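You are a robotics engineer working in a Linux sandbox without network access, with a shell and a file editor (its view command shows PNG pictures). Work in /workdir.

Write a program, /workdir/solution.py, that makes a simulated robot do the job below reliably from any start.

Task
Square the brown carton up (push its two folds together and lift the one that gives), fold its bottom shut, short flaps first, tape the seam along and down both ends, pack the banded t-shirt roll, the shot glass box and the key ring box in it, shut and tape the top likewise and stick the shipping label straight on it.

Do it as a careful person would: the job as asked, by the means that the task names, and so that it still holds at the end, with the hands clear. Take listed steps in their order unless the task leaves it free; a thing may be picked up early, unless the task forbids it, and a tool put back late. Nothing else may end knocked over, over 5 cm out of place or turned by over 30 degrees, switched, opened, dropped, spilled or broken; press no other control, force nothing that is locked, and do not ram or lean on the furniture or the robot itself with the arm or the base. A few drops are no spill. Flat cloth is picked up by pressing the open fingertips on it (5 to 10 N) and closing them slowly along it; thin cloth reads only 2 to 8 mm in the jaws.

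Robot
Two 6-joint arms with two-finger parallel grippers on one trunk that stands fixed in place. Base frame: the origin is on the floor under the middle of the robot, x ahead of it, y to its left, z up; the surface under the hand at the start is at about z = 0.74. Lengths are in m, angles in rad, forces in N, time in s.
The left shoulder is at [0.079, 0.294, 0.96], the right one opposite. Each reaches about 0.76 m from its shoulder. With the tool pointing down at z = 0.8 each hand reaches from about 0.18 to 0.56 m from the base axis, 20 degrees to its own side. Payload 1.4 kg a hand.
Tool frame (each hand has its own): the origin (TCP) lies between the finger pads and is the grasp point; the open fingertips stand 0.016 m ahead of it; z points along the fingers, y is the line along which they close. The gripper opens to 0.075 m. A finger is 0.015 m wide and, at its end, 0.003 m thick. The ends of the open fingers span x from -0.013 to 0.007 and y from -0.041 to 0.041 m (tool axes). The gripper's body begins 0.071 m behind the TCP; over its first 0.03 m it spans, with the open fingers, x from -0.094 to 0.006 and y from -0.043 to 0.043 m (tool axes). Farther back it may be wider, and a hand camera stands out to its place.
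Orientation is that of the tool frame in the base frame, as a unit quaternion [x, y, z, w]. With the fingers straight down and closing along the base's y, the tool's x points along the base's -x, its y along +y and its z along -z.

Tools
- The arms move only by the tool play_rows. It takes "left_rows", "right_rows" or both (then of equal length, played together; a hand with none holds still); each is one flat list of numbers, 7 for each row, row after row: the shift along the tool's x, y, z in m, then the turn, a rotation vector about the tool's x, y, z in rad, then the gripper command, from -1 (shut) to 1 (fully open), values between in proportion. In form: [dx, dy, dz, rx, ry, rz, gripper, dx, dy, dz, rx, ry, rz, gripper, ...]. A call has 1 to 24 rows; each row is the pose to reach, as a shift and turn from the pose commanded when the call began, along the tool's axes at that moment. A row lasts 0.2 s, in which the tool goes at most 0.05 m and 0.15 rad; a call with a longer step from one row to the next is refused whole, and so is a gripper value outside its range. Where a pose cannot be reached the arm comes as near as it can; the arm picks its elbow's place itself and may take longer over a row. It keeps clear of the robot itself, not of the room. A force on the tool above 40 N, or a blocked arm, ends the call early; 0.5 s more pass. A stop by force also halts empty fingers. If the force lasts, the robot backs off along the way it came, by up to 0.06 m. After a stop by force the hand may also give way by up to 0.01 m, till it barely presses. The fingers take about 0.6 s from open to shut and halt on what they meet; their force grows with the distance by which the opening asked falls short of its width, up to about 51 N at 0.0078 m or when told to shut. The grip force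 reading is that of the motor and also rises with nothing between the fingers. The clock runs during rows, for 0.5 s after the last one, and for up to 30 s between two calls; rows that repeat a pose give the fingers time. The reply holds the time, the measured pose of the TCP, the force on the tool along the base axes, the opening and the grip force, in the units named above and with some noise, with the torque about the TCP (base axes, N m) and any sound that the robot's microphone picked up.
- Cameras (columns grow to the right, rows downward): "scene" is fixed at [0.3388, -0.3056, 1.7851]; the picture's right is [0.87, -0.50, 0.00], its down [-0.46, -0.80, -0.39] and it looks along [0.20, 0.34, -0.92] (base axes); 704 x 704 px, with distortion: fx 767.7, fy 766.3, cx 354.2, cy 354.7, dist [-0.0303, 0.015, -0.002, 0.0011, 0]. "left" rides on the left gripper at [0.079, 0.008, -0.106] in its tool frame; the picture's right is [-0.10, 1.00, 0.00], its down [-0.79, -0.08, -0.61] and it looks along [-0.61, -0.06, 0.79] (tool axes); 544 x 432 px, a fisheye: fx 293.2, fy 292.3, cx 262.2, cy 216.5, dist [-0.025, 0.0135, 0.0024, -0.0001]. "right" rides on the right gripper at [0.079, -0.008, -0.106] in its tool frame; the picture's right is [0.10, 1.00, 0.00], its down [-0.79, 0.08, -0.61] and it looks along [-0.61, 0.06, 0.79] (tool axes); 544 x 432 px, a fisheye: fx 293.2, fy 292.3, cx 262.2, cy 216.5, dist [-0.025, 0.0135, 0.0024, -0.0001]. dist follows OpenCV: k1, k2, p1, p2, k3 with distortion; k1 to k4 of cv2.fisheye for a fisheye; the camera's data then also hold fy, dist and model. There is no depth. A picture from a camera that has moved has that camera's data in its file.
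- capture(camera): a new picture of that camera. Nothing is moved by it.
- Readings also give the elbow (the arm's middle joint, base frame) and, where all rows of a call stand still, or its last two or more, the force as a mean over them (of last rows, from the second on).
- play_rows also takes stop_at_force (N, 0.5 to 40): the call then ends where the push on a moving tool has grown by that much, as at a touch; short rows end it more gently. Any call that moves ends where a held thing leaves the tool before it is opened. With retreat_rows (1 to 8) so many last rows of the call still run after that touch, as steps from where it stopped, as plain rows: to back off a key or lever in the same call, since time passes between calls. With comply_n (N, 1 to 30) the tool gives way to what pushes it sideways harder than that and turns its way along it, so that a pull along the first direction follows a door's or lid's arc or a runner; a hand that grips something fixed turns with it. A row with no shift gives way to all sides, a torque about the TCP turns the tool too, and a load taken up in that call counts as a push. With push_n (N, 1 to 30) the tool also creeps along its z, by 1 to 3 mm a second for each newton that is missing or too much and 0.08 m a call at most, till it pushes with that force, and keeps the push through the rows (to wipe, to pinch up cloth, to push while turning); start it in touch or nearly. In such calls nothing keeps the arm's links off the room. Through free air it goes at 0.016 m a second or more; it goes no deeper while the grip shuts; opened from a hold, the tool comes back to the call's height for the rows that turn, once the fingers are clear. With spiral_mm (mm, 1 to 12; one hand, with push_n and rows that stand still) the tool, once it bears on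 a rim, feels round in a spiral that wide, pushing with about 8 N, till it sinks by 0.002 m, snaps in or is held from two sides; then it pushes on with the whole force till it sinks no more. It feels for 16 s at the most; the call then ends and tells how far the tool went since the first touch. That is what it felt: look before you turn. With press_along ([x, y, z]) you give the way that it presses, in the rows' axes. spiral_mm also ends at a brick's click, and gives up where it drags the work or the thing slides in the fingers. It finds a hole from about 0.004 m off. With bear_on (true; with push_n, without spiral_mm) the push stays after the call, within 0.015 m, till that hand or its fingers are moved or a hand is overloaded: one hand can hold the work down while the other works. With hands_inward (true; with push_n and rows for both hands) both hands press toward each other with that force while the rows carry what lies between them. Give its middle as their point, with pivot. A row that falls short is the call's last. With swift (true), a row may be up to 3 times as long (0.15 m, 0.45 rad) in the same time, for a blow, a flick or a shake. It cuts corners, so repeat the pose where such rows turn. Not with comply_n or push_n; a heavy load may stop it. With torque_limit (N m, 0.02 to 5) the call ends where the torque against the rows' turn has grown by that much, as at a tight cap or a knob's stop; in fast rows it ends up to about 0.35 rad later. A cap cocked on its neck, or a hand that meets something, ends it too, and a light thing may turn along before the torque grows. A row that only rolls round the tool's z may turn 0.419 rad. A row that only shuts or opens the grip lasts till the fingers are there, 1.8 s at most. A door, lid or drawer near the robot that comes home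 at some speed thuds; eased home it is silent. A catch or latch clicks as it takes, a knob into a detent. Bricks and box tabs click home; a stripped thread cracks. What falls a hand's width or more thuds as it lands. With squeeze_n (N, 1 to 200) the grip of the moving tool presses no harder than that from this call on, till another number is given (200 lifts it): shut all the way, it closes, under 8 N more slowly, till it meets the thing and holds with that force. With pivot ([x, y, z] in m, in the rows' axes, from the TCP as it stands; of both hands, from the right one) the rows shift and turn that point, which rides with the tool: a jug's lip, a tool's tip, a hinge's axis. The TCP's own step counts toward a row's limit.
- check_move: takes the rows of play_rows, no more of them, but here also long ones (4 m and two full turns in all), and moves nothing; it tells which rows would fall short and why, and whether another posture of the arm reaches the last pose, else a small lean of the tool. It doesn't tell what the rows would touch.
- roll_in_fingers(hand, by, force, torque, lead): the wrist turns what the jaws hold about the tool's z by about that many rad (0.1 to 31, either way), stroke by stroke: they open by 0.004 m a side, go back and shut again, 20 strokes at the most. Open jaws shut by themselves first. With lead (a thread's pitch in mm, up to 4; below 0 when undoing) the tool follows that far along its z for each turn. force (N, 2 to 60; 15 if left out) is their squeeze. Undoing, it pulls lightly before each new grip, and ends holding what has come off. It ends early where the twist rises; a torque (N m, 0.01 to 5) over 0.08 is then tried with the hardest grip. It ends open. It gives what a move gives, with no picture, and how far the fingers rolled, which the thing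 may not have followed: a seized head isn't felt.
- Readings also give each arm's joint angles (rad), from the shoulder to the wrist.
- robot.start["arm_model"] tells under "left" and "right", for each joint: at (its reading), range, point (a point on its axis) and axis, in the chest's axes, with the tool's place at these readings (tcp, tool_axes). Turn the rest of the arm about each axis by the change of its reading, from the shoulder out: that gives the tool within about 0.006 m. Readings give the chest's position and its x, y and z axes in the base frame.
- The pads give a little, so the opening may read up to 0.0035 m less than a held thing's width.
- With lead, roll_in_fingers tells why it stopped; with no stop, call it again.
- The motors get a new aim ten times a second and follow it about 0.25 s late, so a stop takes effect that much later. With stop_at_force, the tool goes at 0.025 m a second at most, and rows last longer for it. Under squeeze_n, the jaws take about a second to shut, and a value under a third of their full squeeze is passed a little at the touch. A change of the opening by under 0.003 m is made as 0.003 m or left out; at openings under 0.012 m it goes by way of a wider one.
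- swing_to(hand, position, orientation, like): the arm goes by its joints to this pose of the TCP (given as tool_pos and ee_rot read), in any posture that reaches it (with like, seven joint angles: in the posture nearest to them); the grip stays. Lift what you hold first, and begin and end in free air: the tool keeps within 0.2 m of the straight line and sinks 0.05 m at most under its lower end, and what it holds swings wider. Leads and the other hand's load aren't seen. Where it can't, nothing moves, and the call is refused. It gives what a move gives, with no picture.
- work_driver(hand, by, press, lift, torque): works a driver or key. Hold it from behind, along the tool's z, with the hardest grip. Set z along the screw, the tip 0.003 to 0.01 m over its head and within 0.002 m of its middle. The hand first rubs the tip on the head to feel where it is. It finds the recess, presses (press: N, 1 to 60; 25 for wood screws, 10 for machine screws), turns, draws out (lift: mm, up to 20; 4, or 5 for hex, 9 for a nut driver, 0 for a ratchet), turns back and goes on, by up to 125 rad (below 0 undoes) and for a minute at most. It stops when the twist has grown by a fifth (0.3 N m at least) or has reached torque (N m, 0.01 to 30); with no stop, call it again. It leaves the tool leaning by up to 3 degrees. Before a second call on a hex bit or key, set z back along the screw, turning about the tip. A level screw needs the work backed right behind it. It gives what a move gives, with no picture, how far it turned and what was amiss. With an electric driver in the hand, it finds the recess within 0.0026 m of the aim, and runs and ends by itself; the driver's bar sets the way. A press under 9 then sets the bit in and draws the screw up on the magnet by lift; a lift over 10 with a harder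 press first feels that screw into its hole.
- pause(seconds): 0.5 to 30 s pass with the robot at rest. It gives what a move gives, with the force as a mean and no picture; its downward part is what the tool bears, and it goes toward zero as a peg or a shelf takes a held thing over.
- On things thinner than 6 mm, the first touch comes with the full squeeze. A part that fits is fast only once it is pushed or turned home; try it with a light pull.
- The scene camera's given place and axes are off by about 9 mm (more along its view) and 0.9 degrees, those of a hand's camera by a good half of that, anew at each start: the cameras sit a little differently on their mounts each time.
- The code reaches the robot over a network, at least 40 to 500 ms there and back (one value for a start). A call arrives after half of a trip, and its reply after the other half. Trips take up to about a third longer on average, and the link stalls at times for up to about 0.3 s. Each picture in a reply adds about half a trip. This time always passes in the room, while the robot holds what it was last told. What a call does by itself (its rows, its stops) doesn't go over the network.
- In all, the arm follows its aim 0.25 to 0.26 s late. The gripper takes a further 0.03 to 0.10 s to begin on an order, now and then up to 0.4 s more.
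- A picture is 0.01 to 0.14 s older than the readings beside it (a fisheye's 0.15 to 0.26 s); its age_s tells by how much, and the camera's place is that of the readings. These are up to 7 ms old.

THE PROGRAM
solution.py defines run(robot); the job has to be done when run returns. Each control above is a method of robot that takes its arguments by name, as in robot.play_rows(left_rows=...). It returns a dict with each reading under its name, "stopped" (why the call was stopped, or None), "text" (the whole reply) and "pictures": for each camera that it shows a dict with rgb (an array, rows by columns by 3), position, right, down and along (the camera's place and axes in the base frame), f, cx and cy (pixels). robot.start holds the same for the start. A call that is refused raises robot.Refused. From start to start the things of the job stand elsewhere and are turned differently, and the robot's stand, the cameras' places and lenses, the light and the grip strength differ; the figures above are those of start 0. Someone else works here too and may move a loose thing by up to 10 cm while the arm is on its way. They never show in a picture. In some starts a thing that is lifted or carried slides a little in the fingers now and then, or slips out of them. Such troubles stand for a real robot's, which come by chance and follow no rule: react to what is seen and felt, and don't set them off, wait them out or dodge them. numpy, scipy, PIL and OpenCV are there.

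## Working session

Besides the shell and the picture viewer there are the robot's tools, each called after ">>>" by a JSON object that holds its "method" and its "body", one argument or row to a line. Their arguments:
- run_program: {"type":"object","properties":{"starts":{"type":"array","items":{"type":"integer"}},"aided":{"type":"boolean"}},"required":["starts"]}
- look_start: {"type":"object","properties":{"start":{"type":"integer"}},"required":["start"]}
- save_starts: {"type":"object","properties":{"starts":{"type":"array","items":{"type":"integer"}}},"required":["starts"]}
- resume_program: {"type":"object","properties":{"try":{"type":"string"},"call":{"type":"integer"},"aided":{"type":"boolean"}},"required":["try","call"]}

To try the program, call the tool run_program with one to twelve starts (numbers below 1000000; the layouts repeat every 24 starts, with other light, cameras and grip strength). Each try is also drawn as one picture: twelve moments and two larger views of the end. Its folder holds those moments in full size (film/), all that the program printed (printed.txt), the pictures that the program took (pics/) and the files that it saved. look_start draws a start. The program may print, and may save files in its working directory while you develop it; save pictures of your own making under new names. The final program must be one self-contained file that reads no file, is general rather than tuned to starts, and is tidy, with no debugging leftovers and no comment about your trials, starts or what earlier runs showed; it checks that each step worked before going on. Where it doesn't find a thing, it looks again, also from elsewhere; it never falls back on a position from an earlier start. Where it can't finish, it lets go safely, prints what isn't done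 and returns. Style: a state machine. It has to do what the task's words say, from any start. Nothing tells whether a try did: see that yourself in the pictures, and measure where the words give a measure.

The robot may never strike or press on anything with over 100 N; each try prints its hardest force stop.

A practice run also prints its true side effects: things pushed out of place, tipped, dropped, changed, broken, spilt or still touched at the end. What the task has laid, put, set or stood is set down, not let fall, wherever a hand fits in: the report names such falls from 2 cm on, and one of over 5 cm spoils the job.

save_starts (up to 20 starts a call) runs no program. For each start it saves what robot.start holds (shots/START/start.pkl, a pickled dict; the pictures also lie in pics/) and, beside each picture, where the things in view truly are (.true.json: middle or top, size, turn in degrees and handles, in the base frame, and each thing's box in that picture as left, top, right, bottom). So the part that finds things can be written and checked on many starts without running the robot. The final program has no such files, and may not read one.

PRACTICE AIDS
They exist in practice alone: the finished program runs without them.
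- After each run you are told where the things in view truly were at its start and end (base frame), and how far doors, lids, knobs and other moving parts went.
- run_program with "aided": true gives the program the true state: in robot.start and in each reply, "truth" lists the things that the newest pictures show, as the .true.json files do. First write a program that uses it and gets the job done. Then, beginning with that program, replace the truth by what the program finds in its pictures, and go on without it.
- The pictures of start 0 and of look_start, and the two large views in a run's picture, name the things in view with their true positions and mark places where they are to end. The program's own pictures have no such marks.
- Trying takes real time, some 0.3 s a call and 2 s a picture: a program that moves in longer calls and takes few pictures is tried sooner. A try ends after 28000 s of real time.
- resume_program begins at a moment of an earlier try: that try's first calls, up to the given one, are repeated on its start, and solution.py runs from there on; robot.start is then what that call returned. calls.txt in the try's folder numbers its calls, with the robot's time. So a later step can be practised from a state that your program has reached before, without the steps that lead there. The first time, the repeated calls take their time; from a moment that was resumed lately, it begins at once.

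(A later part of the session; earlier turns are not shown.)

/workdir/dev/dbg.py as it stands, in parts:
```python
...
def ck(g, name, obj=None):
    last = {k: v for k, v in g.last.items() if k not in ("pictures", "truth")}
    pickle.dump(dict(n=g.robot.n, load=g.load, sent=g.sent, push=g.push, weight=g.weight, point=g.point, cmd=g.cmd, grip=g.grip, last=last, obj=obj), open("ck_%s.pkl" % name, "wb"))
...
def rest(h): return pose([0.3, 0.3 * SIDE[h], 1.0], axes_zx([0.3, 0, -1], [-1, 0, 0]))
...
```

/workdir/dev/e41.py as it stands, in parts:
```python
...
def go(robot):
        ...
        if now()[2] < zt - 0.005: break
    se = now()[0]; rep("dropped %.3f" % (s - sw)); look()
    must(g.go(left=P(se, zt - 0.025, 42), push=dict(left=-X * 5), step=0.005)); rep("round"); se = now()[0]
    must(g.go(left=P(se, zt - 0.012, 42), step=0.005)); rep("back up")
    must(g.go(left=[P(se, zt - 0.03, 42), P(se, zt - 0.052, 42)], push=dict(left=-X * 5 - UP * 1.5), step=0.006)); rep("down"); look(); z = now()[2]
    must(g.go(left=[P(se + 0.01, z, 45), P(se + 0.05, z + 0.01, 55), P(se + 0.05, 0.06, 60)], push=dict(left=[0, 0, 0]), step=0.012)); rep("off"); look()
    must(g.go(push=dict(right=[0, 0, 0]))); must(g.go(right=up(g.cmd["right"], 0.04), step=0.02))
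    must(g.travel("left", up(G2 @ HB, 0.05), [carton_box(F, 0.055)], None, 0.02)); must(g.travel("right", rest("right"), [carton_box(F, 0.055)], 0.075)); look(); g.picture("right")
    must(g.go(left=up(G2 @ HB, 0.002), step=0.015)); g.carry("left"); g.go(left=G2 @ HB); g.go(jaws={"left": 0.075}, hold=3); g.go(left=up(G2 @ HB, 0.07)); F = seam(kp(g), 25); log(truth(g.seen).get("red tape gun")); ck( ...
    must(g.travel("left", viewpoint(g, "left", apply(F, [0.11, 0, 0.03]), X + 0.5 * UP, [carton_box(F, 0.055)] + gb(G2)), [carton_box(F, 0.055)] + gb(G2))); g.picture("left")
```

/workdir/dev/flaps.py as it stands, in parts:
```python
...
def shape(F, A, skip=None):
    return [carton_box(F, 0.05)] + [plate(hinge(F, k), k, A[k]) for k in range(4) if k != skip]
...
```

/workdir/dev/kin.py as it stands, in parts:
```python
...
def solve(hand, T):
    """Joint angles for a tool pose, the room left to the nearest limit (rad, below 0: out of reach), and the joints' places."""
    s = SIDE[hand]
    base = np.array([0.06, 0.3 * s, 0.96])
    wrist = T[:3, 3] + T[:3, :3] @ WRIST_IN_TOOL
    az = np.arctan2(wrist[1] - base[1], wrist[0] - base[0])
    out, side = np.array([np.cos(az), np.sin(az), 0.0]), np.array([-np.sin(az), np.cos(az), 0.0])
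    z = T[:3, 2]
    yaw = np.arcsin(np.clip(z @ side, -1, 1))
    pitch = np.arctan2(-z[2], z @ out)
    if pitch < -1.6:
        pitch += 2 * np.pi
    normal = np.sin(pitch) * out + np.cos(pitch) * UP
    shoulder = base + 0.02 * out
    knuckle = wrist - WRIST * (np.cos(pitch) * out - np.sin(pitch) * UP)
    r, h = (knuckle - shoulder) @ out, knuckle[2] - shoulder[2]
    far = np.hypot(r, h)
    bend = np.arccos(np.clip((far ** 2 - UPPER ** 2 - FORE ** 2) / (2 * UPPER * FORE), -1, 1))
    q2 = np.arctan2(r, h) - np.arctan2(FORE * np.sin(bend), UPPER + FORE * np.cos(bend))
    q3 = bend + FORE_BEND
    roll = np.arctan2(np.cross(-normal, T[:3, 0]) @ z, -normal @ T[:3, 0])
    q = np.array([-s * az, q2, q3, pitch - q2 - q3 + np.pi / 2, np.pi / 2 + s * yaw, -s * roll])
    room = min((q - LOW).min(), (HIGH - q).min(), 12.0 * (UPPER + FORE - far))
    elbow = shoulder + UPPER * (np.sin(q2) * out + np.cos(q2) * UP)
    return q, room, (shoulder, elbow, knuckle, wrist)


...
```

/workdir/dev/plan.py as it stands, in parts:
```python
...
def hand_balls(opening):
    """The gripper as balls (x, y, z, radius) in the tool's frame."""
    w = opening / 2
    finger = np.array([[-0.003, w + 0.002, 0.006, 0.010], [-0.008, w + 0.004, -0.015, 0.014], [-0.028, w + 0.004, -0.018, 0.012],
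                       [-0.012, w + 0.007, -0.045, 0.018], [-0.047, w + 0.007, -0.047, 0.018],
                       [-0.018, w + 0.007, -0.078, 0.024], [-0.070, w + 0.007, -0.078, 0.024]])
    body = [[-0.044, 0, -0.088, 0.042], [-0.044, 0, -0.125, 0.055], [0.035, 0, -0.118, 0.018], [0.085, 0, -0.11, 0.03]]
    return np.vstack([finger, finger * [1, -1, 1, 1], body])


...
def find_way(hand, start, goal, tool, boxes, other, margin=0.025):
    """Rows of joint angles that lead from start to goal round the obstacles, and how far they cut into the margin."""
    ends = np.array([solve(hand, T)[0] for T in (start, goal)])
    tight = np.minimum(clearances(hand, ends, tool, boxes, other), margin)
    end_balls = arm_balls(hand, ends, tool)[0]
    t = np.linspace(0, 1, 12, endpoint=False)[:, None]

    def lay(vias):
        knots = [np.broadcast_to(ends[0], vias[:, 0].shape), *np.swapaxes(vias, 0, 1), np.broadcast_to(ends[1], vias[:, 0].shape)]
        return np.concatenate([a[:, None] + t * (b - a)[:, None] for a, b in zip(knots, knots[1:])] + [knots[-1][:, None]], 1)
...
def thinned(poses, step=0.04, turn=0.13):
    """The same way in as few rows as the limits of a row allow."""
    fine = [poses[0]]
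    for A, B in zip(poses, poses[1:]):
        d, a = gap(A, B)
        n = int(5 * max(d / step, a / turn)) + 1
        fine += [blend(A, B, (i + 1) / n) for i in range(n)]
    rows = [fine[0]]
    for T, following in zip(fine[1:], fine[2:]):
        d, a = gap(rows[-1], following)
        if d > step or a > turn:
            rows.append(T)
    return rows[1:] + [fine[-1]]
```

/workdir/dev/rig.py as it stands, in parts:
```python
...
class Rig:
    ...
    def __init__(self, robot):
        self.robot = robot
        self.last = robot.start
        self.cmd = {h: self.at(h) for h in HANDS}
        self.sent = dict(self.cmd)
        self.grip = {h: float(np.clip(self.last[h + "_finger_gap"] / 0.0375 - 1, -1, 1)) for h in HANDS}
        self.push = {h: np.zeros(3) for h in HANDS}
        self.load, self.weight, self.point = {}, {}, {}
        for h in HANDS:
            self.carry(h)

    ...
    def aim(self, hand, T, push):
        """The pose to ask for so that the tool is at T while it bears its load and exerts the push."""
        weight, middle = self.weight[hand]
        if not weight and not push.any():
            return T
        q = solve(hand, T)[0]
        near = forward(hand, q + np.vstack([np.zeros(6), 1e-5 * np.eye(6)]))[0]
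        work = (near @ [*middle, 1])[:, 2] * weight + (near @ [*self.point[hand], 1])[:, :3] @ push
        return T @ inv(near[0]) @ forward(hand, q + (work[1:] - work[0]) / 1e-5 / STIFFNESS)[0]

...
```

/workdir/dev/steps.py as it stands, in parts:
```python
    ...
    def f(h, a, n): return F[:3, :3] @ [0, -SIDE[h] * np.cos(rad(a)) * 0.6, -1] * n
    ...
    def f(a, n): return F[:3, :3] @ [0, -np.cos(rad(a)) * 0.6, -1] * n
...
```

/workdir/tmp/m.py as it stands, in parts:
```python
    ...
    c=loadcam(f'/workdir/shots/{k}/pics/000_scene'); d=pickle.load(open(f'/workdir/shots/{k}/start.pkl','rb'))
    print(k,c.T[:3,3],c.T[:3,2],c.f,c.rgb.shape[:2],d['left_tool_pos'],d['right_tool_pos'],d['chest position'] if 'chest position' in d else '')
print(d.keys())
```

```bash
cd /workdir && grep -v '>>' runs/061*/log.txt | sed 's/[a-z]*wall=[0-9]*//g;s/[a-z]*B=[0-9]*//g;s/ z \[.*//' | cut -c1-150 | head -50; grep -v '>>' runs/023*/log.txt | cut -c1-150 | head -24; python3 -c "
import json
d=json.load(open('shots/6/pics/000_scene.true.json'))
for t in (d if isinstance(d,list) else d['things']): print({k:v for k,v in t.items() if k in ('name','centre','top','yaw','size','handles')})" | cut -c1-170
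```

```text
skid l [ 0.36  -0.053  0.859] e[-1 -6  7] F[-1 -2  8] | r [ 0.3   -0.299  1.   ] e[0 1 0] F[0 0 0] 
 #317 t=616    leftT=84   rightT=90  | c [0.369 0.023 0.793] x [-0.48 -0.88  0.  ]
0.0026
bent l [ 0.36  -0.052  0.858] e[-2 -4  6] F[-1 -1  5] | r [ 0.302 -0.036  0.886] e[0 2 3] F[0 1 2] 
 #322 t=627    frontT=47  leftT=87  rightT=91  | c [0.37  0.024 0.793] x [-0.47 -0.88 -0.  ]
handed #327 t=637    frontT=46  leftT=87   rightT=86  | c [0.371 0.024 0.792] x [-0.48 -0.88  0.  ]
pressed l [0.372 0.076 0.862] e[5 0 4] F[1 0 7] | r [ 0.294 -0.075  0.893] e[-1  1  0] F[ 2  0 -1] 
 #330 t=642    frontT=79  leftT=89   rightT=89  | c [0.377 0.019 0.792] x [-0.53 -0.85  0.  ]
latched #333 t=647    frontT=38  leftT=87   rightT=85 | c [0.377 0.019 0.792] x [-0.53 -0.85 -0.  ]
   choose right [0.125 0.463 0.008] [-0.08 50.    1.  ]
0.0026
bent l [0.299 0.298 0.998] e[-1 -2 -2] F[-1  0 -1] | r [ 0.347 -0.052  0.886] e[0 5 0] F[ 0  3 -1] 
    #339 t=663 backT=48   frontT=37  leftT=86   rightT=87  | c [0.411 0.009 0.793] x [-0.92 -0.4   0.  ]
creased 3 #343 t=669  backT=23   frontT=37  leftT=86   rightT=85 | c [0.409 0.007 0.792] x [-0.92 -0.4  -0.  ]
left l [0.343 0.009 0.854] e[-1  1 -2] F[ 3 -1  6] | r [ 0.46  -0.026  0.953] e[-2 -1 -1] F[-2 -2 -1] 
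 #348 t=683  backT=23   frontT=84  leftT=89  rightT=89  | c [0.409 0.007 0.792] x [-0.92 -0.4   0.  ]
right l [0.34  0.012 0.851] e[-4  4 -6] F[ 2 -1  4] | r [0.446 0.013 0.864] e[ 2 -4  2] F[-5 -3  7] 
 #350 t=688 backT=85   frontT=88  leftT=90  rightT=90  | c [0.409 0.007 0.792] x [-0.92 -0.4   0.  ]
left off l [0.344 0.009 0.909] e[ 0  0 -3] F[ 1  0 -2] | r [0.444 0.012 0.859] e[ 0 -4 -3] F[ 0  0 14] 
held #354 t=692 backT=88  frontT=90 leftT=90  rightT=90  | c [0.41  0.007 0.792] x [-0.92 -0.4  -0.  ]
 #356 t=698 backT=88  frontT=90 leftT=90  rightT=90  | c [0.41  0.008 0.792] x [-0.92 -0.4   0.  ]
0.022
held l [0.435 0.288 0.771] e[1 1 6] F[1 0 3] | r [0.444 0.012 0.859] e[ 0 -4 -3] F[ 0  0 14] 
 #361 t=708 backT=89  frontT=90 leftT=90  rightT=90  | c [0.41  0.008 0.792] x [-0.92 -0.4   0.  ]
(array([-150.,    6.,  -46.]), 94)
 #363 t=713 backT=89  frontT=90 leftT=90  rightT=90  | c [0.41  0.007 0.792] x [-0.92 -0.39  0.  ]
true roller [-158.  -18.  -37.] a 95 handle [-213.   -0.  193.]
held 0.0491
held 0.0445
held 0.0538
 t=44 frontB=0 leftB=0 leftT=0 leftwall=2 | front None | in ([0.418, 0.173, 0.818], -88.0)
press l [0.46  0.234 0.765] e[2 2 9] F[0 1 5] | r [ 0.47  -0.014  0.769] e[ 3  1 13] F[ 1 -1  5] 
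drag l [0.428 0.181 0.763] e[20  8  7] F[1 2 3] | r [ 0.426 -0.061  0.769] e[18 13 14] F[4 2 3] 
 t=56 backB=0 backT=0 backwall=178 frontB=0 frontT=0 leftB=0 leftT=0 leftwall=2 rightB=0 rightT=-0 rightwall=2 | front None | in ([0.391, 0.134, 0.818
[0.4313 0.0275 0.74  ]
table l [0.289 0.157 0.749] e[ 0 -1  4] F[-3  1  7] | r [ 0.415 -0.14   0.773] e[-1  1  1] F[-2 -1  1] 
hover l [0.288 0.159 0.758] e[-2  1 -1] F[ 1 -1 -1] | r [ 0.415 -0.14   0.773] e[-1  0  1] F[-2  0  1] 
slid l [0.311 0.159 0.755] e[-2  1  0] F[-2  1  1] | r [ 0.415 -0.14   0.773] e[-1  0  1] F[-2  0  1] 
pin l [0.326 0.157 0.749] e[14  0 24] F[-11   3  24] | r [ 0.415 -0.14   0.773] e[-1  0  1] F[-1  0  1] 
 t=67 backB=0 backT=0 backwall=178 frontB=-0 leftB=0 leftT=0 leftwall=2 rightB=-0 rightT=-0 rightwall=2 | front None | in ([0.409, 0.133, 0.818], -93.
under l [0.327 0.157 0.749] e[14  0 24] F[-7  1 20] | r [ 0.429 -0.114  0.772] e[-1 -5  2] F[-1 -3  1] 
 l [0.328 0.157 0.748] e[16  0 24] F[-7  1 18] | r [ 0.434 -0.107  0.802] e[  3 -12 -13] F[ 2 -3 -3] 
20 t=73 backB=0 backT=0 backwall=167 frontB=-0 leftB=0 leftT=0 leftwall=13 rightB=-0 rightT=-0 rightwall=13 | front None | in ([0.411, 0.135, 0.819], 
 l [0.33  0.157 0.748] e[18  0 23] F[-6  1 17] | r [ 0.436 -0.04   0.878] e[ 1 -9 -9] F[ 8 -2 -2] 
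65 t=78 backB=0 backT=0 backwall=125 frontB=-0 frontT=0 leftB=0 leftT=0 leftwall=55 rightB=-0 rightT=-0 rightwall=55 | front None | in ([0.413, 0.136,
 l [0.33  0.157 0.748] e[18  0 23] F[-6  2 16] | r [ 0.433 -0.093  0.817] e[2 2 2] F[0 1 2] 
20 t=81 backB=0 backT=0 backwall=158 frontB=-0 frontT=0 leftB=0 leftT=0 leftwall=22 rightB=-0 rightT=-0 rightwall=22 | front None | in ([0.414, 0.136,
fold (array([-0.2238,  0.9072,  1.5945,  0.7705,  1.0838,  1.2971]), np.float64(0.7619408045720872))
free t=83 backB=0 backT=0 backwall=158 frontB=-0 leftB=0 leftwall=22 rightB=-0 rightT=-0 rightwall=22 | front None | in ([0.413, 0.136, 0.819], -91.0)
stop l [0.462 0.257 0.757] e[2 6 1] F[1 1 0] | r [ 0.433 -0.093  0.817] e[2 2 2] F[ 0  1 -1] 
 l [0.464 0.272 0.756] e[ 4 22  0] F[2 6 4] | r [0.463 0.04  0.91 ] e[ 17 -43  26] F[ -2 -21  11] 
{'name': 'brown carton', 'centre': [0.447, 0.187, 0.742], 'size': [0.21, 0.101, 0.004], 'yaw': -12.0}
{'name': 'banded t-shirt roll', 'centre': [0.422, 0.402, 0.76], 'size': [0.15, 0.054, 0.04], 'yaw': -89.0}
{'name': 'brown carton inside', 'top': [0.438, 0.143, 0.818], 'size': [0.198, 0.138], 'yaw': -12.0}
{'name': 'shot glass box', 'centre': [0.529, -0.164, 0.762], 'size': [0.088, 0.045, 0.045], 'yaw': 93.0}
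{'name': 'key ring box', 'centre': [0.233, -0.015, 0.753], 'size': [0.09, 0.05, 0.026], 'yaw': -16.0}
{'name': 'shipping label', 'centre': [0.644, -0.137, 0.815], 'size': [0.076, 0.114, 0.0], 'yaw': -82.0}
{'name': 'brown carton left wall', 'centre': [0.418, 0.193, 0.748]}
{'name': 'brown carton left top flap', 'centre': [0.436, 0.276, 0.748], 'handles': [[0.442, 0.306, 0.748]]}
{'name': 'brown carton left bottom flap', 'centre': [0.4, 0.111, 0.748], 'handles': [[0.417, 0.076, 0.749]]}
{'name': 'silicone wrap', 'centre': [0.422, -0.348, 0.772], 'size': [0.052, 0.051, 0.064], 'yaw': -90.0}
{'name': 'brown carton front top flap', 'centre': [0.466, 0.274, 0.742], 'handles': [[0.472, 0.303, 0.742]]}
{'name': 'brown carton front bottom flap', 'centre': [0.428, 0.1, 0.742], 'handles': [[0.389, 0.078, 0.742]]}
{'name': 'silicone wrap', 'centre': [0.422, -0.265, 0.772], 'size': [0.052, 0.051, 0.064], 'yaw': -90.0}
{'name': 'oven rack', 'centre': [0.482, -0.49, 0.799], 'size': [0.17, 0.17, 0.118], 'yaw': -90.0}
{'name': 'white shot glass', 'centre': [0.417, -0.626, 0.78], 'size': [0.038, 0.038, 0.08], 'yaw': -90.0}
{'name': 'silicone wrap', 'centre': [0.505, -0.348, 0.772], 'size': [0.052, 0.051, 0.064], 'yaw': -90.0}
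```

```bash
mkdir -p /workdir/src && cd /workdir/src && cat > 1_geometry.py <<'E'
"""Squares up a flat carton, tapes its bottom, packs three goods, tapes its top and sticks the label on.

The file reads from the bottom up: `Job` is the state machine, `Eyes` finds things in pictures, `Rig` moves the
arms, and the rest is geometry. Lengths are in m and forces in N; angles are in degrees except for joints.
"""
import itertools
import re
from collections import Counter, namedtuple
from dataclasses import dataclass, replace

import cv2
import numpy as np
from scipy.optimize import least_squares
from scipy.spatial.transform import Rotation


class Trouble(Exception):
    """A step did not go as it should."""


# ---------------------------------------------------------------------------------------------------------- geometry

TABLE = 0.74
X, Y, UP = np.eye(3)
ORIGIN = np.zeros(3)


def sin(degrees):
    return np.sin(np.radians(degrees))


def cos(degrees):
    return np.cos(np.radians(degrees))


def unit(v):
    v = np.asarray(v, float)
    return v / np.linalg.norm(v, axis=-1, keepdims=True)


def heading(degrees):
    return np.array([cos(degrees), sin(degrees), 0.0])


def rot(axis, degrees):
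    return Rotation.from_rotvec(unit(axis) * np.radians(degrees)).as_matrix()


def axes_zx(z, x):
    """The rotation whose z is the first direction and whose x lies as near as can be to the second."""
    z = unit(z)
    x = unit(x - np.dot(x, z) * z)
    return np.column_stack([x, np.cross(z, x), z])


def axes_zy(z, y):
    z = unit(z)
    y = unit(y - np.dot(y, z) * z)
    return np.column_stack([np.cross(y, z), y, z])


def pose(place=ORIGIN, axes=np.eye(3)):
    T = np.eye(4)
    T[:3, :3], T[:3, 3] = axes, place
    return T


def level(x, y, z, yaw):
    return pose([x, y, z], rot(UP, yaw))


def yaw_of(T):
    return float(np.degrees(np.arctan2(T[1, 0], T[0, 0])))


def wrapped(degrees, period=360):
    return (degrees + period / 2) % period - period / 2


def moved(T, shift):
    return pose(T[:3, 3] + shift, T[:3, :3])


def raised(T, height):
    return moved(T, height * UP)


def backed(T, distance):
    """A tool pose drawn back along its fingers."""
    return moved(T, -distance * T[:3, 2])


def inv(T):
    return pose(-T[:3, :3].T @ T[:3, 3], T[:3, :3].T)


def apply(T, points):
    return np.asarray(points, float) @ T[:3, :3].T + T[:3, 3]


def apart(A, B):
    """The distance and the angle between two poses."""
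    return np.linalg.norm(B[:3, 3] - A[:3, 3]), np.degrees(Rotation.from_matrix(A[:3, :3].T @ B[:3, :3]).magnitude())


def near(A, B, distance, angle):
    d, a = apart(A, B)
    return d <= distance and a <= angle


def blend(A, B, t):
    turn = Rotation.from_matrix(A[:3, :3].T @ B[:3, :3]).as_rotvec()
    return pose(A[:3, 3] + t * (B[:3, 3] - A[:3, 3]), A[:3, :3] @ Rotation.from_rotvec(t * turn).as_matrix())


def grid(*ranges):
    """All combinations of the given values, one to a row."""
    return np.stack(np.meshgrid(*ranges, indexing="ij"), -1).reshape(-1, len(ranges)).astype(float)


def box(T, low, high):
    """A box that spans low to high in the frame T, as its middle's pose and its half sizes."""
    low, high = np.asarray(low, float), np.asarray(high, float)
    return T @ pose((low + high) / 2), np.abs(high - low) / 2


def box_distance(points, shape):
    T, half = shape
    d = np.abs((points - T[:3, 3]) @ T[:3, :3]) - half
    return np.linalg.norm(np.maximum(d, 0), axis=-1) + np.minimum(d.max(-1), 0)


def box_points(shape, count=2):
    T, half = shape
    return apply(T, half * grid(*[np.linspace(-1, 1, count)] * 3))


E
cat > 2_arms.py <<'E'
# -------------------------------------------------------------------------------------------------------------- arms

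HANDS = ("left", "right")
SIDE = {"left": 1.0, "right": -1.0}
OTHER = {"left": "right", "right": "left"}
UPPER_ARM, FOREARM, FOREARM_BEND, WRIST = 0.264, np.hypot(0.245, 0.06), np.arctan2(0.06, 0.245), 0.074
WRIST_IN_TOOL = np.array([-0.044, 0.0, -0.1663])
FINGERTIP = np.array([0.0, 0.0, 0.016])
WIDE_OPEN = 0.075
JOINT_LOW = np.array([-2.583, -1.536, 0.035, -1.536, 0.035, -2.059])
JOINT_HIGH = np.array([3.019, 2.059, 3.054, 1.536, 3.107, 2.059])
JOINT_STIFFNESS = np.array([80.0, 80.0, 80.0, 10.0, 10.0, 10.0])
GUARDED_BALLS = np.array([[-0.044, 0, -0.125, 0.071], [-0.044, 0, -0.085, 0.042], [0.085, 0, -0.11, 0.032], [0, 0, 0, 0.035]])
STAND = [box(pose(), [-0.3, -0.8, 0.5], [0.16, 0.8, 0.84]), box(pose(), [-0.3, -0.2, 0.5], [0.06, 0.2, 1.5]),
         box(pose(), [0, 0.24, 0.8], [0.098, 0.36, 1.0]), box(pose(), [0, -0.36, 0.8], [0.098, -0.24, 1.0])]
CLUTTER_TOP = TABLE + 0.085
MAP_CORNER, MAP_CELL, MAP_SHAPE = np.array([0.1, -0.75]), 0.005, (160, 300)
NO_BALLS = np.zeros((0, 4))


def arm_base(hand):
    return np.array([0.06, 0.3 * SIDE[hand], 0.96])


def tip(place, axes, point=FINGERTIP):
    """The tool pose that has the given axes and puts a point of the tool, by default the shut fingertips, at a place."""
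    return pose(np.asarray(place, float) - axes @ point, axes)


def forward(hand, q):
    """The tool's poses and the places of shoulder, elbow, knuckle and wrist, for rows of joint angles."""
    s = SIDE[hand]
    azimuth, pitch = -s * q[..., 0:1], q[..., 1:4].sum(-1, keepdims=True) - np.pi / 2
    yaw, roll = s * (q[..., 4:5] - np.pi / 2), -s * q[..., 5:6]
    out = np.concatenate([np.cos(azimuth), np.sin(azimuth), 0 * azimuth], -1)

    def leaning(angle):
        return np.sin(angle) * out + np.cos(angle) * UP

    shoulder = arm_base(hand) + 0.02 * out
    elbow = shoulder + UPPER_ARM * leaning(q[..., 1:2])
    knuckle = elbow + FOREARM * leaning(q[..., 1:2] + q[..., 2:3] - FOREARM_BEND)
    wrist = knuckle + WRIST * leaning(pitch + np.pi / 2)
    z = np.cos(yaw) * leaning(pitch + np.pi / 2) + np.sin(yaw) * np.cross(UP, out)
    x = -np.cos(roll) * leaning(pitch) - np.sin(roll) * np.cross(z, leaning(pitch))
    T = np.zeros(q.shape[:-1] + (4, 4))
    T[..., :3, :3] = np.stack([x, np.cross(z, x), z], -1)
    T[..., :3, 3] = wrist - T[..., :3, :3] @ WRIST_IN_TOOL
    T[..., 3, 3] = 1
    return T, (shoulder, elbow, knuckle, wrist)


def solve(hand, T):
    """The joint angles for tool poses, and the room left to the nearest limit (rad; below 0 when out of reach)."""
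    s, T = SIDE[hand], np.asarray(T)
    x, z = T[..., :3, 0], T[..., :3, 2]
    wrist = T[..., :3, 3] + T[..., :3, :3] @ WRIST_IN_TOOL - arm_base(hand)
    azimuth = np.arctan2(wrist[..., 1], wrist[..., 0])
    out = np.stack([np.cos(azimuth), np.sin(azimuth), 0 * azimuth], -1)
    yaw = np.arcsin(np.clip((z * np.cross(UP, out)).sum(-1), -1, 1))
    pitch = (np.arctan2(-z[..., 2], (z * out).sum(-1)) + 1.6) % (2 * np.pi) - 1.6
    under = -np.sin(pitch)[..., None] * out - np.cos(pitch)[..., None] * UP
    r, h = (wrist * out).sum(-1) - 0.02 - WRIST * np.cos(pitch), wrist[..., 2] + WRIST * np.sin(pitch)
    far = np.hypot(r, h)
    bend = np.arccos(np.clip((far ** 2 - UPPER_ARM ** 2 - FOREARM ** 2) / (2 * UPPER_ARM * FOREARM), -1, 1))
    lift = np.arctan2(r, h) - np.arctan2(FOREARM * np.sin(bend), UPPER_ARM + FOREARM * np.cos(bend))
    elbow = bend + FOREARM_BEND
    roll = np.arctan2((np.cross(under, x) * z).sum(-1), (under * x).sum(-1))
    q = np.stack([-s * azimuth, lift, elbow, pitch - lift - elbow + np.pi / 2, np.pi / 2 + s * yaw, -s * roll], -1)
    return q, np.minimum(np.minimum(q - JOINT_LOW, JOINT_HIGH - q).min(-1), 12 * (UPPER_ARM + FOREARM - far))


def hand_balls(opening):
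    """The gripper as balls (x, y, z, radius) in the tool's frame."""
    w = opening / 2
    finger = np.array([[-0.003, w + 0.002, 0.006, 0.010], [-0.008, w + 0.004, -0.015, 0.014], [-0.028, w + 0.004, -0.018, 0.012],
                       [-0.012, w + 0.007, -0.045, 0.018], [-0.047, w + 0.007, -0.047, 0.018],
                       [-0.018, w + 0.007, -0.078, 0.024], [-0.070, w + 0.007, -0.078, 0.024]])
    body = [[-0.044, 0, -0.088, 0.042], [-0.044, 0, -0.125, 0.055], [0.035, 0, -0.118, 0.018], [0.085, 0, -0.11, 0.03]]
    return np.vstack([finger, finger * [1, -1, 1, 1], body])


def arm_balls(hand, q, tool):
    """The centres and radii of the balls that stand for an arm: six up to the knuckle, knuckle, wrist, then the tool's."""
    T, (shoulder, elbow, knuckle, wrist) = forward(hand, q)
    links = [(shoulder + elbow) / 2] + [elbow + t * (knuckle - elbow) for t in (0, 0.2, 0.4, 0.6, 0.8, 1)] + [wrist]
    held = tool[:, :3] @ np.swapaxes(T[..., :3, :3], -1, -2) + T[..., None, :3, 3]
    return np.concatenate([np.stack(links, -2), held], -2), np.array([0.05, 0.05, 0.04, 0.04, 0.04, 0.04, 0.06, 0.06, *tool[:, 3]])


def reach(hand, T):
    """The room to the joints' limits (rad) or to the robot's own stand (0.1 for each cm), whichever is less."""
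    q, room = solve(hand, T)
    centres = arm_balls(hand, q, GUARDED_BALLS)[0][..., 6:, :]
    radii = np.array([0.04, 0.04, *GUARDED_BALLS[:, 3]])
    return np.minimum(room, 10 * np.min([(box_distance(centres, b) - radii).min(-1) for b in STAND], axis=0))


@dataclass
class Room:
    """What an arm has to keep clear of: boxes, a map of the distances to the clutter on the table, and the other arm."""
    boxes: list
    clutter: np.ndarray
    other_arm: tuple = None

    def distances(self, points):
        """The distances of points from the clutter and from each box."""
        cell = np.clip(np.round((points[..., :2] - MAP_CORNER) / MAP_CELL).astype(int), 0, np.array(MAP_SHAPE) - 1)
        clutter = np.hypot(self.clutter[cell[..., 0], cell[..., 1]], np.maximum(points[..., 2] - CLUTTER_TOP, 0))
        return np.stack([clutter] + [box_distance(points, b) for b in self.boxes], -1)

    def clearances(self, hand, q, tool):
        """The least distances of an arm from the table (first), the stand, the things and the other arm."""
        centres, radii = arm_balls(hand, q, tool)
        lower, sizes = centres[..., 4:, :], radii[4:]
        least = [(lower[..., 2] - sizes).min(-1) - TABLE] + [(box_distance(lower[..., 2:, :], b) - sizes[2:]).min(-1) for b in STAND]
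        least += list(np.moveaxis((self.distances(lower) - sizes[:, None]).min(-2), -1, 0))
        if self.other_arm is not None:
            others, other_radii = self.other_arm
            square = (centres ** 2).sum(-1)[..., None] + (others ** 2).sum(-1) - 2 * centres @ others.T
            least.append((np.sqrt(np.maximum(square, 0)) - radii[:, None] - other_radii).min((-1, -2)))
        return np.stack(least, -1)


def choose(hand, poses_for, options, room, tool, cost=lambda *option: 0.0):
    """The option whose poses are best in reach and clear of the things, less its cost."""
    options = list(options)
    poses = np.array([poses_for(*option) for option in options])
    in_reach = reach(hand, poses).min(-1)
    clear = room.clearances(hand, solve(hand, poses)[0], tool)[..., 1 + len(STAND):].min((-1, -2))
    score = np.minimum(np.minimum(in_reach, 0.1 + 15 * clear), 0.35) + 3 * np.minimum(in_reach - 0.05, 0)
    best = int(np.argmax(score - [cost(*option) for option in options]))
    if in_reach[best] < 0:
        raise Trouble(f"the {hand} hand cannot reach")
    return options[best]


def find_way(hand, start, goal, tool, room, margin):
    """Rows of joint angles that lead from start to goal round the obstacles, and how far they cut into the margin."""
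    ends = solve(hand, [start, goal])[0]
    tight = np.minimum(room.clearances(hand, ends, tool), margin)
    end_balls = arm_balls(hand, ends, tool)[0]
    t = np.linspace(0, 1, 12, endpoint=False)[:, None]

    def lay(vias):
        knots = [np.broadcast_to(ends[0], vias[:, 0].shape), *np.swapaxes(vias, 0, 1), np.broadcast_to(ends[1], vias[:, 0].shape)]
        return np.concatenate([a[:, None] + t * (b - a)[:, None] for a, b in zip(knots, knots[1:])] + [knots[-1][:, None]], 1)

    def judge(vias):
        q = lay(vias)
        centres = arm_balls(hand, q, tool)[0]
        away = [np.linalg.norm(centres - balls, axis=-1).max(-1)[..., None] for balls in end_balls]
        wanted = np.minimum(margin, np.minimum(*[clear + 0.12 * d for clear, d in zip(tight, away)]))
        cut = np.maximum(wanted - room.clearances(hand, q, tool), 0).max(-1)
        outward = np.stack([np.cos(q[..., 0]), -SIDE[hand] * np.sin(q[..., 0])], -1)
        cut = np.maximum(cut, 0.07 - ((centres[..., 7, :2] - arm_base(hand)[:2]) * outward).sum(-1))
        steps = np.linalg.norm(np.diff(centres, axis=1), axis=-1).max(-1)
        return steps.sum(1) + 2 * (steps ** 2).sum(1) + 60 * cut.max(1) + 10 * cut.sum(1), cut.max(1)

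    def limited(vias):
        return np.clip(vias, np.maximum(JOINT_LOW + 0.06, [-9, -9, 0.55, -9, -9, -9]), JOINT_HIGH - 0.06)

    seeds = [[ends[0] + k / 4 * (ends[1] - ends[0]) for k in (1, 2, 3)]]
    for back, height in ((0.0, 0.05), (0.0, 0.12), (0.05, 0.03), (0.06, 0.1)):
        first, last = solve(hand, [raised(backed(T, back), height) for T in (start, goal)])[0]
        seeds += [limited(np.array([first, (first + last) / 2 - [0, lift, 0, -lift, 0, 0], last])) for lift in (0, 0.3)]
    seeds, dice, found = np.array(seeds), np.random.default_rng(0), []
    costs, cuts = judge(seeds)
    for i in np.argsort(costs)[:3]:
        best, cost, cut = seeds[i], costs[i], cuts[i]
        for _ in range(35):
            if cut < 0.002:
                break
            noise = dice.choice([0.03, 0.08, 0.2, 0.5], (32, 1, 1)) * (dice.normal(size=(32, 1, 6)) + dice.normal(size=(32, 3, 6)))
            tries = limited(best + noise * (dice.random((32, 3, 1)) < 0.6))
            new_costs, new_cuts = judge(tries)
            k = int(np.argmin(new_costs))
            if new_costs[k] < cost:
                best, cost, cut = tries[k], new_costs[k], new_cuts[k]
        found.append((cut, best))
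        if cut < 0.3 * margin:
            break
    cut, best = min(found, key=lambda way: way[0])
    return lay(best[None])[0], cut


def thinned(poses, step=0.04, turn=7.5):
    """The same way in as few rows as the limits of a row allow."""
    fine = [poses[0]]
    for A, B in zip(poses, poses[1:]):
        d, a = apart(A, B)
        n = int(5 * max(d / step, a / turn)) + 1
        fine += [blend(A, B, (i + 1) / n) for i in range(n)]
    rows = [fine[0]]
    for T, following in zip(fine[1:], fine[2:]):
        if not near(rows[-1], following, step, turn):
            rows.append(T)
    return rows[1:] + [fine[-1]]


Load = namedtuple("Load", "balls weight middle point", defaults=(NO_BALLS, 0.0, FINGERTIP, FINGERTIP))
Load.__doc__ = "What a hand holds, in the tool's frame: its shape, weight, centre of mass and the point that does the pushing."


class Rig:
    """The two arms, moved by tool poses in the base frame, with their give under loads and pushes allowed for."""

    def __init__(self, robot):
        self.robot, self.last = robot, robot.start
        self.goal = {h: self.at(h) for h in HANDS}
        self.sent = dict(self.goal)
        self.jaws = {h: self.opening(h) for h in HANDS}
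        self.push = {h: ORIGIN for h in HANDS}
        self.load = {h: Load() for h in HANDS}
        self.sounds = []

    def at(self, hand):
        return pose(self.last[hand + "_tool_pos"], Rotation.from_quat(self.last[hand + "_ee_rot"]).as_matrix())

    def opening(self, hand):
        return self.last[hand + "_finger_gap"]

    def tool(self, hand):
        return np.vstack([hand_balls(max(self.opening(hand), self.jaws[hand])), self.load[hand].balls])

    def arm(self, hand):
        return arm_balls(hand, solve(hand, self.at(hand))[0], self.tool(hand))

    def aim(self, hand, T, push):
        """The pose to ask for so that the tool is at T while it bears its load and exerts the push."""
        load = self.load[hand]
        if not load.weight and not push.any():
            return T
        q = solve(hand, T)[0]
        nearby = forward(hand, q + np.vstack([np.zeros(6), 1e-5 * np.eye(6)]))[0]
        work = (nearby @ [*load.middle, 1])[:, 2] * load.weight + (nearby @ [*load.point, 1])[:, :3] @ push
        return T @ inv(nearby[0]) @ forward(hand, q + (work[1:] - work[0]) / 1e-5 / JOINT_STIFFNESS)[0]

    def play(self, paths, pushes=None, **options):
        """Plays equally long lists of poses, one for each hand that moves."""
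        count = len(next(iter(paths.values())))
        pushes = pushes or {h: [self.push[h]] * count for h in paths}
        table, before = [], dict(self.sent)
        for k in range(count):
            aims = {h: self.aim(h, paths[h][k], pushes[h][k]) for h in paths}
            n = int(max(max(d / 0.049, a / 8.45) for d, a in (apart(before[h], aims[h]) for h in paths))) + 1
            table += [{h: blend(before[h], aims[h], (i + 1) / n) for h in paths} for i in range(n)]
            before = aims
        for part in np.array_split(np.arange(len(table)), -(-len(table) // 24)):
            rows = {}
            for h in paths:
                grip = np.clip(2 * self.jaws[h] / WIDE_OPEN - 1, -1, 1)
                steps = [inv(self.sent[h]) @ table[k][h] for k in part]
                rows[h + "_rows"] = [round(float(v), 6) for D in steps
                                     for v in (*D[:3, 3], *Rotation.from_matrix(D[:3, :3]).as_rotvec(), grip)]
            try:
                self.last = self.robot.play_rows(**rows, **options)
            except self.robot.Refused as refusal:
                raise Trouble(f"a move was refused: {refusal}") from None
            self.sent.update(table[part[-1]])
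            self.sounds += re.findall(r"\w+", " ".join(re.findall(r"heard: (.*)", self.last["text"])))
            why = self.last["stopped"] or ("a pose was out of reach" if "out of reach" in self.last["text"] else None)
            if why:
                for h in paths:
                    self.goal[h], self.sent[h], self.push[h] = self.at(h), self.at(h), ORIGIN
                raise Trouble(why)
        for h in paths:
            self.goal[h], self.push[h] = paths[h][-1], pushes[h][-1]

    def go(self, ways, step=0.04, turn=8.0, hold=0, push=None, **options):
        """Moves hands together through their poses, by at most `step` and `turn` a row, and adds `hold` rows at rest.

        `push` gives for a hand the force to exert at each of its poses, or one force for all; it stays until changed."""
        push = push or {}
        ways = {h: np.reshape(ways.get(h, self.goal[h]), (-1, 4, 4)) for h in HANDS if h in ways or h in push}
        legs = max(len(way) for way in ways.values())
        ways = {h: [self.goal[h], *way, *[way[-1]] * (legs - len(way))] for h, way in ways.items()}
        forces = {h: [self.push[h], *np.broadcast_to(push.get(h, self.push[h]), (legs, 3))] for h in ways}
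        paths, pushes = {h: [] for h in ways}, {h: [] for h in ways}
        for k in range(legs):
            gaps = [apart(way[k], way[k + 1]) for way in ways.values()]
            change = max(np.linalg.norm(f[k + 1] - f[k]) for f in forces.values())
            n = max(1, int(np.ceil(max(change / 3, *(max(d / step, a / turn) for d, a in gaps)) - 1e-6)))
            for h, way in ways.items():
                shares = [(i + 1) / n for i in range(n)] + [1.0] * (hold if k == legs - 1 else 0)
                paths[h] += [blend(way[k], way[k + 1], t) for t in shares]
                pushes[h] += [forces[h][k] + t * (forces[h][k + 1] - forces[h][k]) for t in shares]
        self.play(paths, pushes, **options)

    def move(self, hand, way, push=None, **options):
        self.go({hand: way}, push=None if push is None else {hand: push}, **options)

    def grip(self, hand, width, squeeze=200):
        """Sets the jaws and returns the opening that they come to. A springy thing may halt the call; it is then repeated."""
        goal, self.jaws[hand] = self.goal[hand], width
        try:
            self.move(hand, goal, hold=4, squeeze_n=squeeze)
        except Trouble:
            self.move(hand, goal, hold=3, squeeze_n=squeeze)
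        return self.opening(hand)

    def settle(self, hand, goal, rounds=1):
        """Takes out what friction and load have left between the tool and a place."""
        for _ in range(rounds):
            miss = goal[:3, 3] - self.at(hand)[:3, 3]
            if np.linalg.norm(miss) > 0.0015:
                self.move(hand, moved(self.goal[hand], np.clip(miss, -0.015, 0.015)), step=0.006)

    def travel(self, hand, goal, room, width=None, margin=0.02):
        """Takes one hand to a pose through free air, setting its jaws on the way."""
        if reach(hand, goal) < -0.02:
            raise Trouble(f"the {hand} hand cannot reach")
        if width is not None:
            self.jaws[hand] = width
        q, cut = find_way(hand, self.goal[hand], goal, self.tool(hand), replace(room, other_arm=self.arm(OTHER[hand])), margin)
        if cut > 0.8 * margin:
            raise Trouble(f"the {hand} arm finds no free way")
        self.push[hand] = ORIGIN
        self.play({hand: thinned([self.goal[hand], *forward(hand, q[1:-1])[0], goal])})

    def picture(self, camera):
        return self.robot.capture(camera=camera)["pictures"][camera]


E
cat > 3_things.py <<'E'
# ------------------------------------------------------------------------------------------------------------ things

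HALF_LONG, HALF_WIDE, HALF_HIGH, FLAP, BOARD = 0.1067, 0.0767, 0.053, 0.074, 0.0035
SHORT_FLAPS, LONG_FLAPS = (0, 2), (1, 3)
FLAT_SHEAR = 88.0


@dataclass(frozen=True)
class Carton:
    """The carton. Its frame has x along the seam and z out of the end that is being worked on.

    The sides are numbered from +x round by +y. `flaps` and `under` tell how far the flaps at this end and at the other
    are folded in; `shear` is how far the walls are from square."""
    frame: np.ndarray
    shear: float = 0.0
    flaps: tuple = (0.0, 0.0, 0.0, 0.0)
    under: tuple = (0.0, 0.0, 0.0, 0.0)

    @property
    def standing(self):
        return self.frame[2, 2] > 0.7

    def hinge(self, k):
        """The frame of a flap's crease: x along it, y inward, z up the wall."""
        across = np.array([sin(self.shear), cos(self.shear), 0.0])
        sign = 1 if k < 2 else -1
        if k in LONG_FLAPS:
            return self.frame @ pose(sign * HALF_WIDE * across + 0.051 * UP, axes_zy(UP, -sign * Y))
        return self.frame @ pose(sign * HALF_LONG * X + 0.047 * UP, axes_zx(UP, sign * across))

    def flap(self, k, angle=None):
        return self.hinge(k) @ pose(axes=rot(X, -(self.flaps[k] if angle is None else angle)))

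    def folded(self, k, angle):
        return replace(self, flaps=tuple(float(angle) if i == k else a for i, a in enumerate(self.flaps)))

    def at(self, frame):
        return replace(self, frame=frame)

    def reversed(self):
        """The same carton, with the other end as the one that is being worked on."""
        order = (0, 3, 2, 1)
        return Carton(self.frame @ pose(axes=rot(X, 180)), -self.shear, tuple(self.under[k] for k in order),
                      tuple(self.flaps[k] for k in order))

    def boxes(self, skip=None):
        """Its shape as obstacles, which may leave one flap out."""
        half = np.array([HALF_LONG + HALF_WIDE * abs(sin(self.shear)), HALF_WIDE * cos(self.shear)]) + 0.003
        shapes = [box(self.frame, [*-half, -HALF_HIGH - FLAP * cos(min(self.under))], [*half, HALF_HIGH])]
        for k in range(4):
            n = 0.105 if k in LONG_FLAPS else 0.074
            if k != skip:
                shapes.append(box(self.flap(k), [-n, -0.002, 0], [n, 0.002, FLAP]))
        return shapes


def lying(x, y, yaw, shear):
    """The carton on a long wall, with its bottom end to the right of the seam's direction turned about."""
    axes = rot(UP, yaw) @ np.column_stack([X, -UP, Y])
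    return Carton(pose([x, y, TABLE + BOARD / 2 + max(HALF_WIDE * cos(shear), 0.004)], axes), shear)


Good = namedtuple("Good", "size hand grip_height squeeze side lean")
GOODS = {"t-shirt roll": Good((0.15, 0.054, 0.04), "left", 0.026, 15, 0.036, 20),
         "shot glass box": Good((0.088, 0.045, 0.045), "right", 0.032, 15, 0.028, 10),
         "key ring box": Good((0.09, 0.05, 0.026), "right", 0.024, 15, 0.028, 6)}
GUN, LABEL = "tape gun", "label"

# The gun's frame is in the middle of its handle, with x toward the head and z up while it lies on its side.
GUN_HEIGHT, GUN_WEIGHT, HANDLE_WIDTH, ROLLER_RADIUS = TABLE + 0.029, 3.8, 0.022, 0.0125
ROLLER, GUN_MIDDLE = np.array([0.234, -0.033, 0.0]), np.array([0.115, 0.01, 0.0])
GUN_BALLS = np.array([[-0.045, 0, 0, 0.02], [-0.015, 0, 0, 0.02], [0.015, 0, 0, 0.02], [0.05, 0, 0, 0.02], [0.127, 0.027, 0, 0.058],
                      [0.1, -0.01, -0.018, 0.014], [0.19, -0.015, 0, 0.026], [0.234, -0.033, 0.014, 0.0135],
                      [0.234, -0.033, -0.014, 0.0135]])

# The label's frame is in its middle, with x away from the end that overhangs the feeder.
LABEL_HEIGHT, LABEL_LENGTH, LABEL_WIDTH = TABLE + 0.075, 0.114, 0.076


def thing_boxes(name, T):
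    """The shape of a loose thing, or of the label with its feeder, at a pose."""
    if name == GUN:
        return [box(T, [-0.06, -0.012, -0.029], [0.06, 0.012, 0.016]), box(T, [0.06, -0.03, -0.029], [0.185, 0.082, 0.029]),
                box(T, [0.18, -0.047, -0.029], [0.248, 0.02, 0.029])]
    if name == LABEL:
        return [box(T, [-0.033, -0.06, -0.075], [0.085, 0.06, 0]), box(T, [-0.057, -0.038, -0.002], [0, 0.038, 0])]
    length, width, height = GOODS[name].size
    return [box(T, [-length / 2, -width / 2, 0], [length / 2, width / 2, height])]


E
```

```text
(no output)
```

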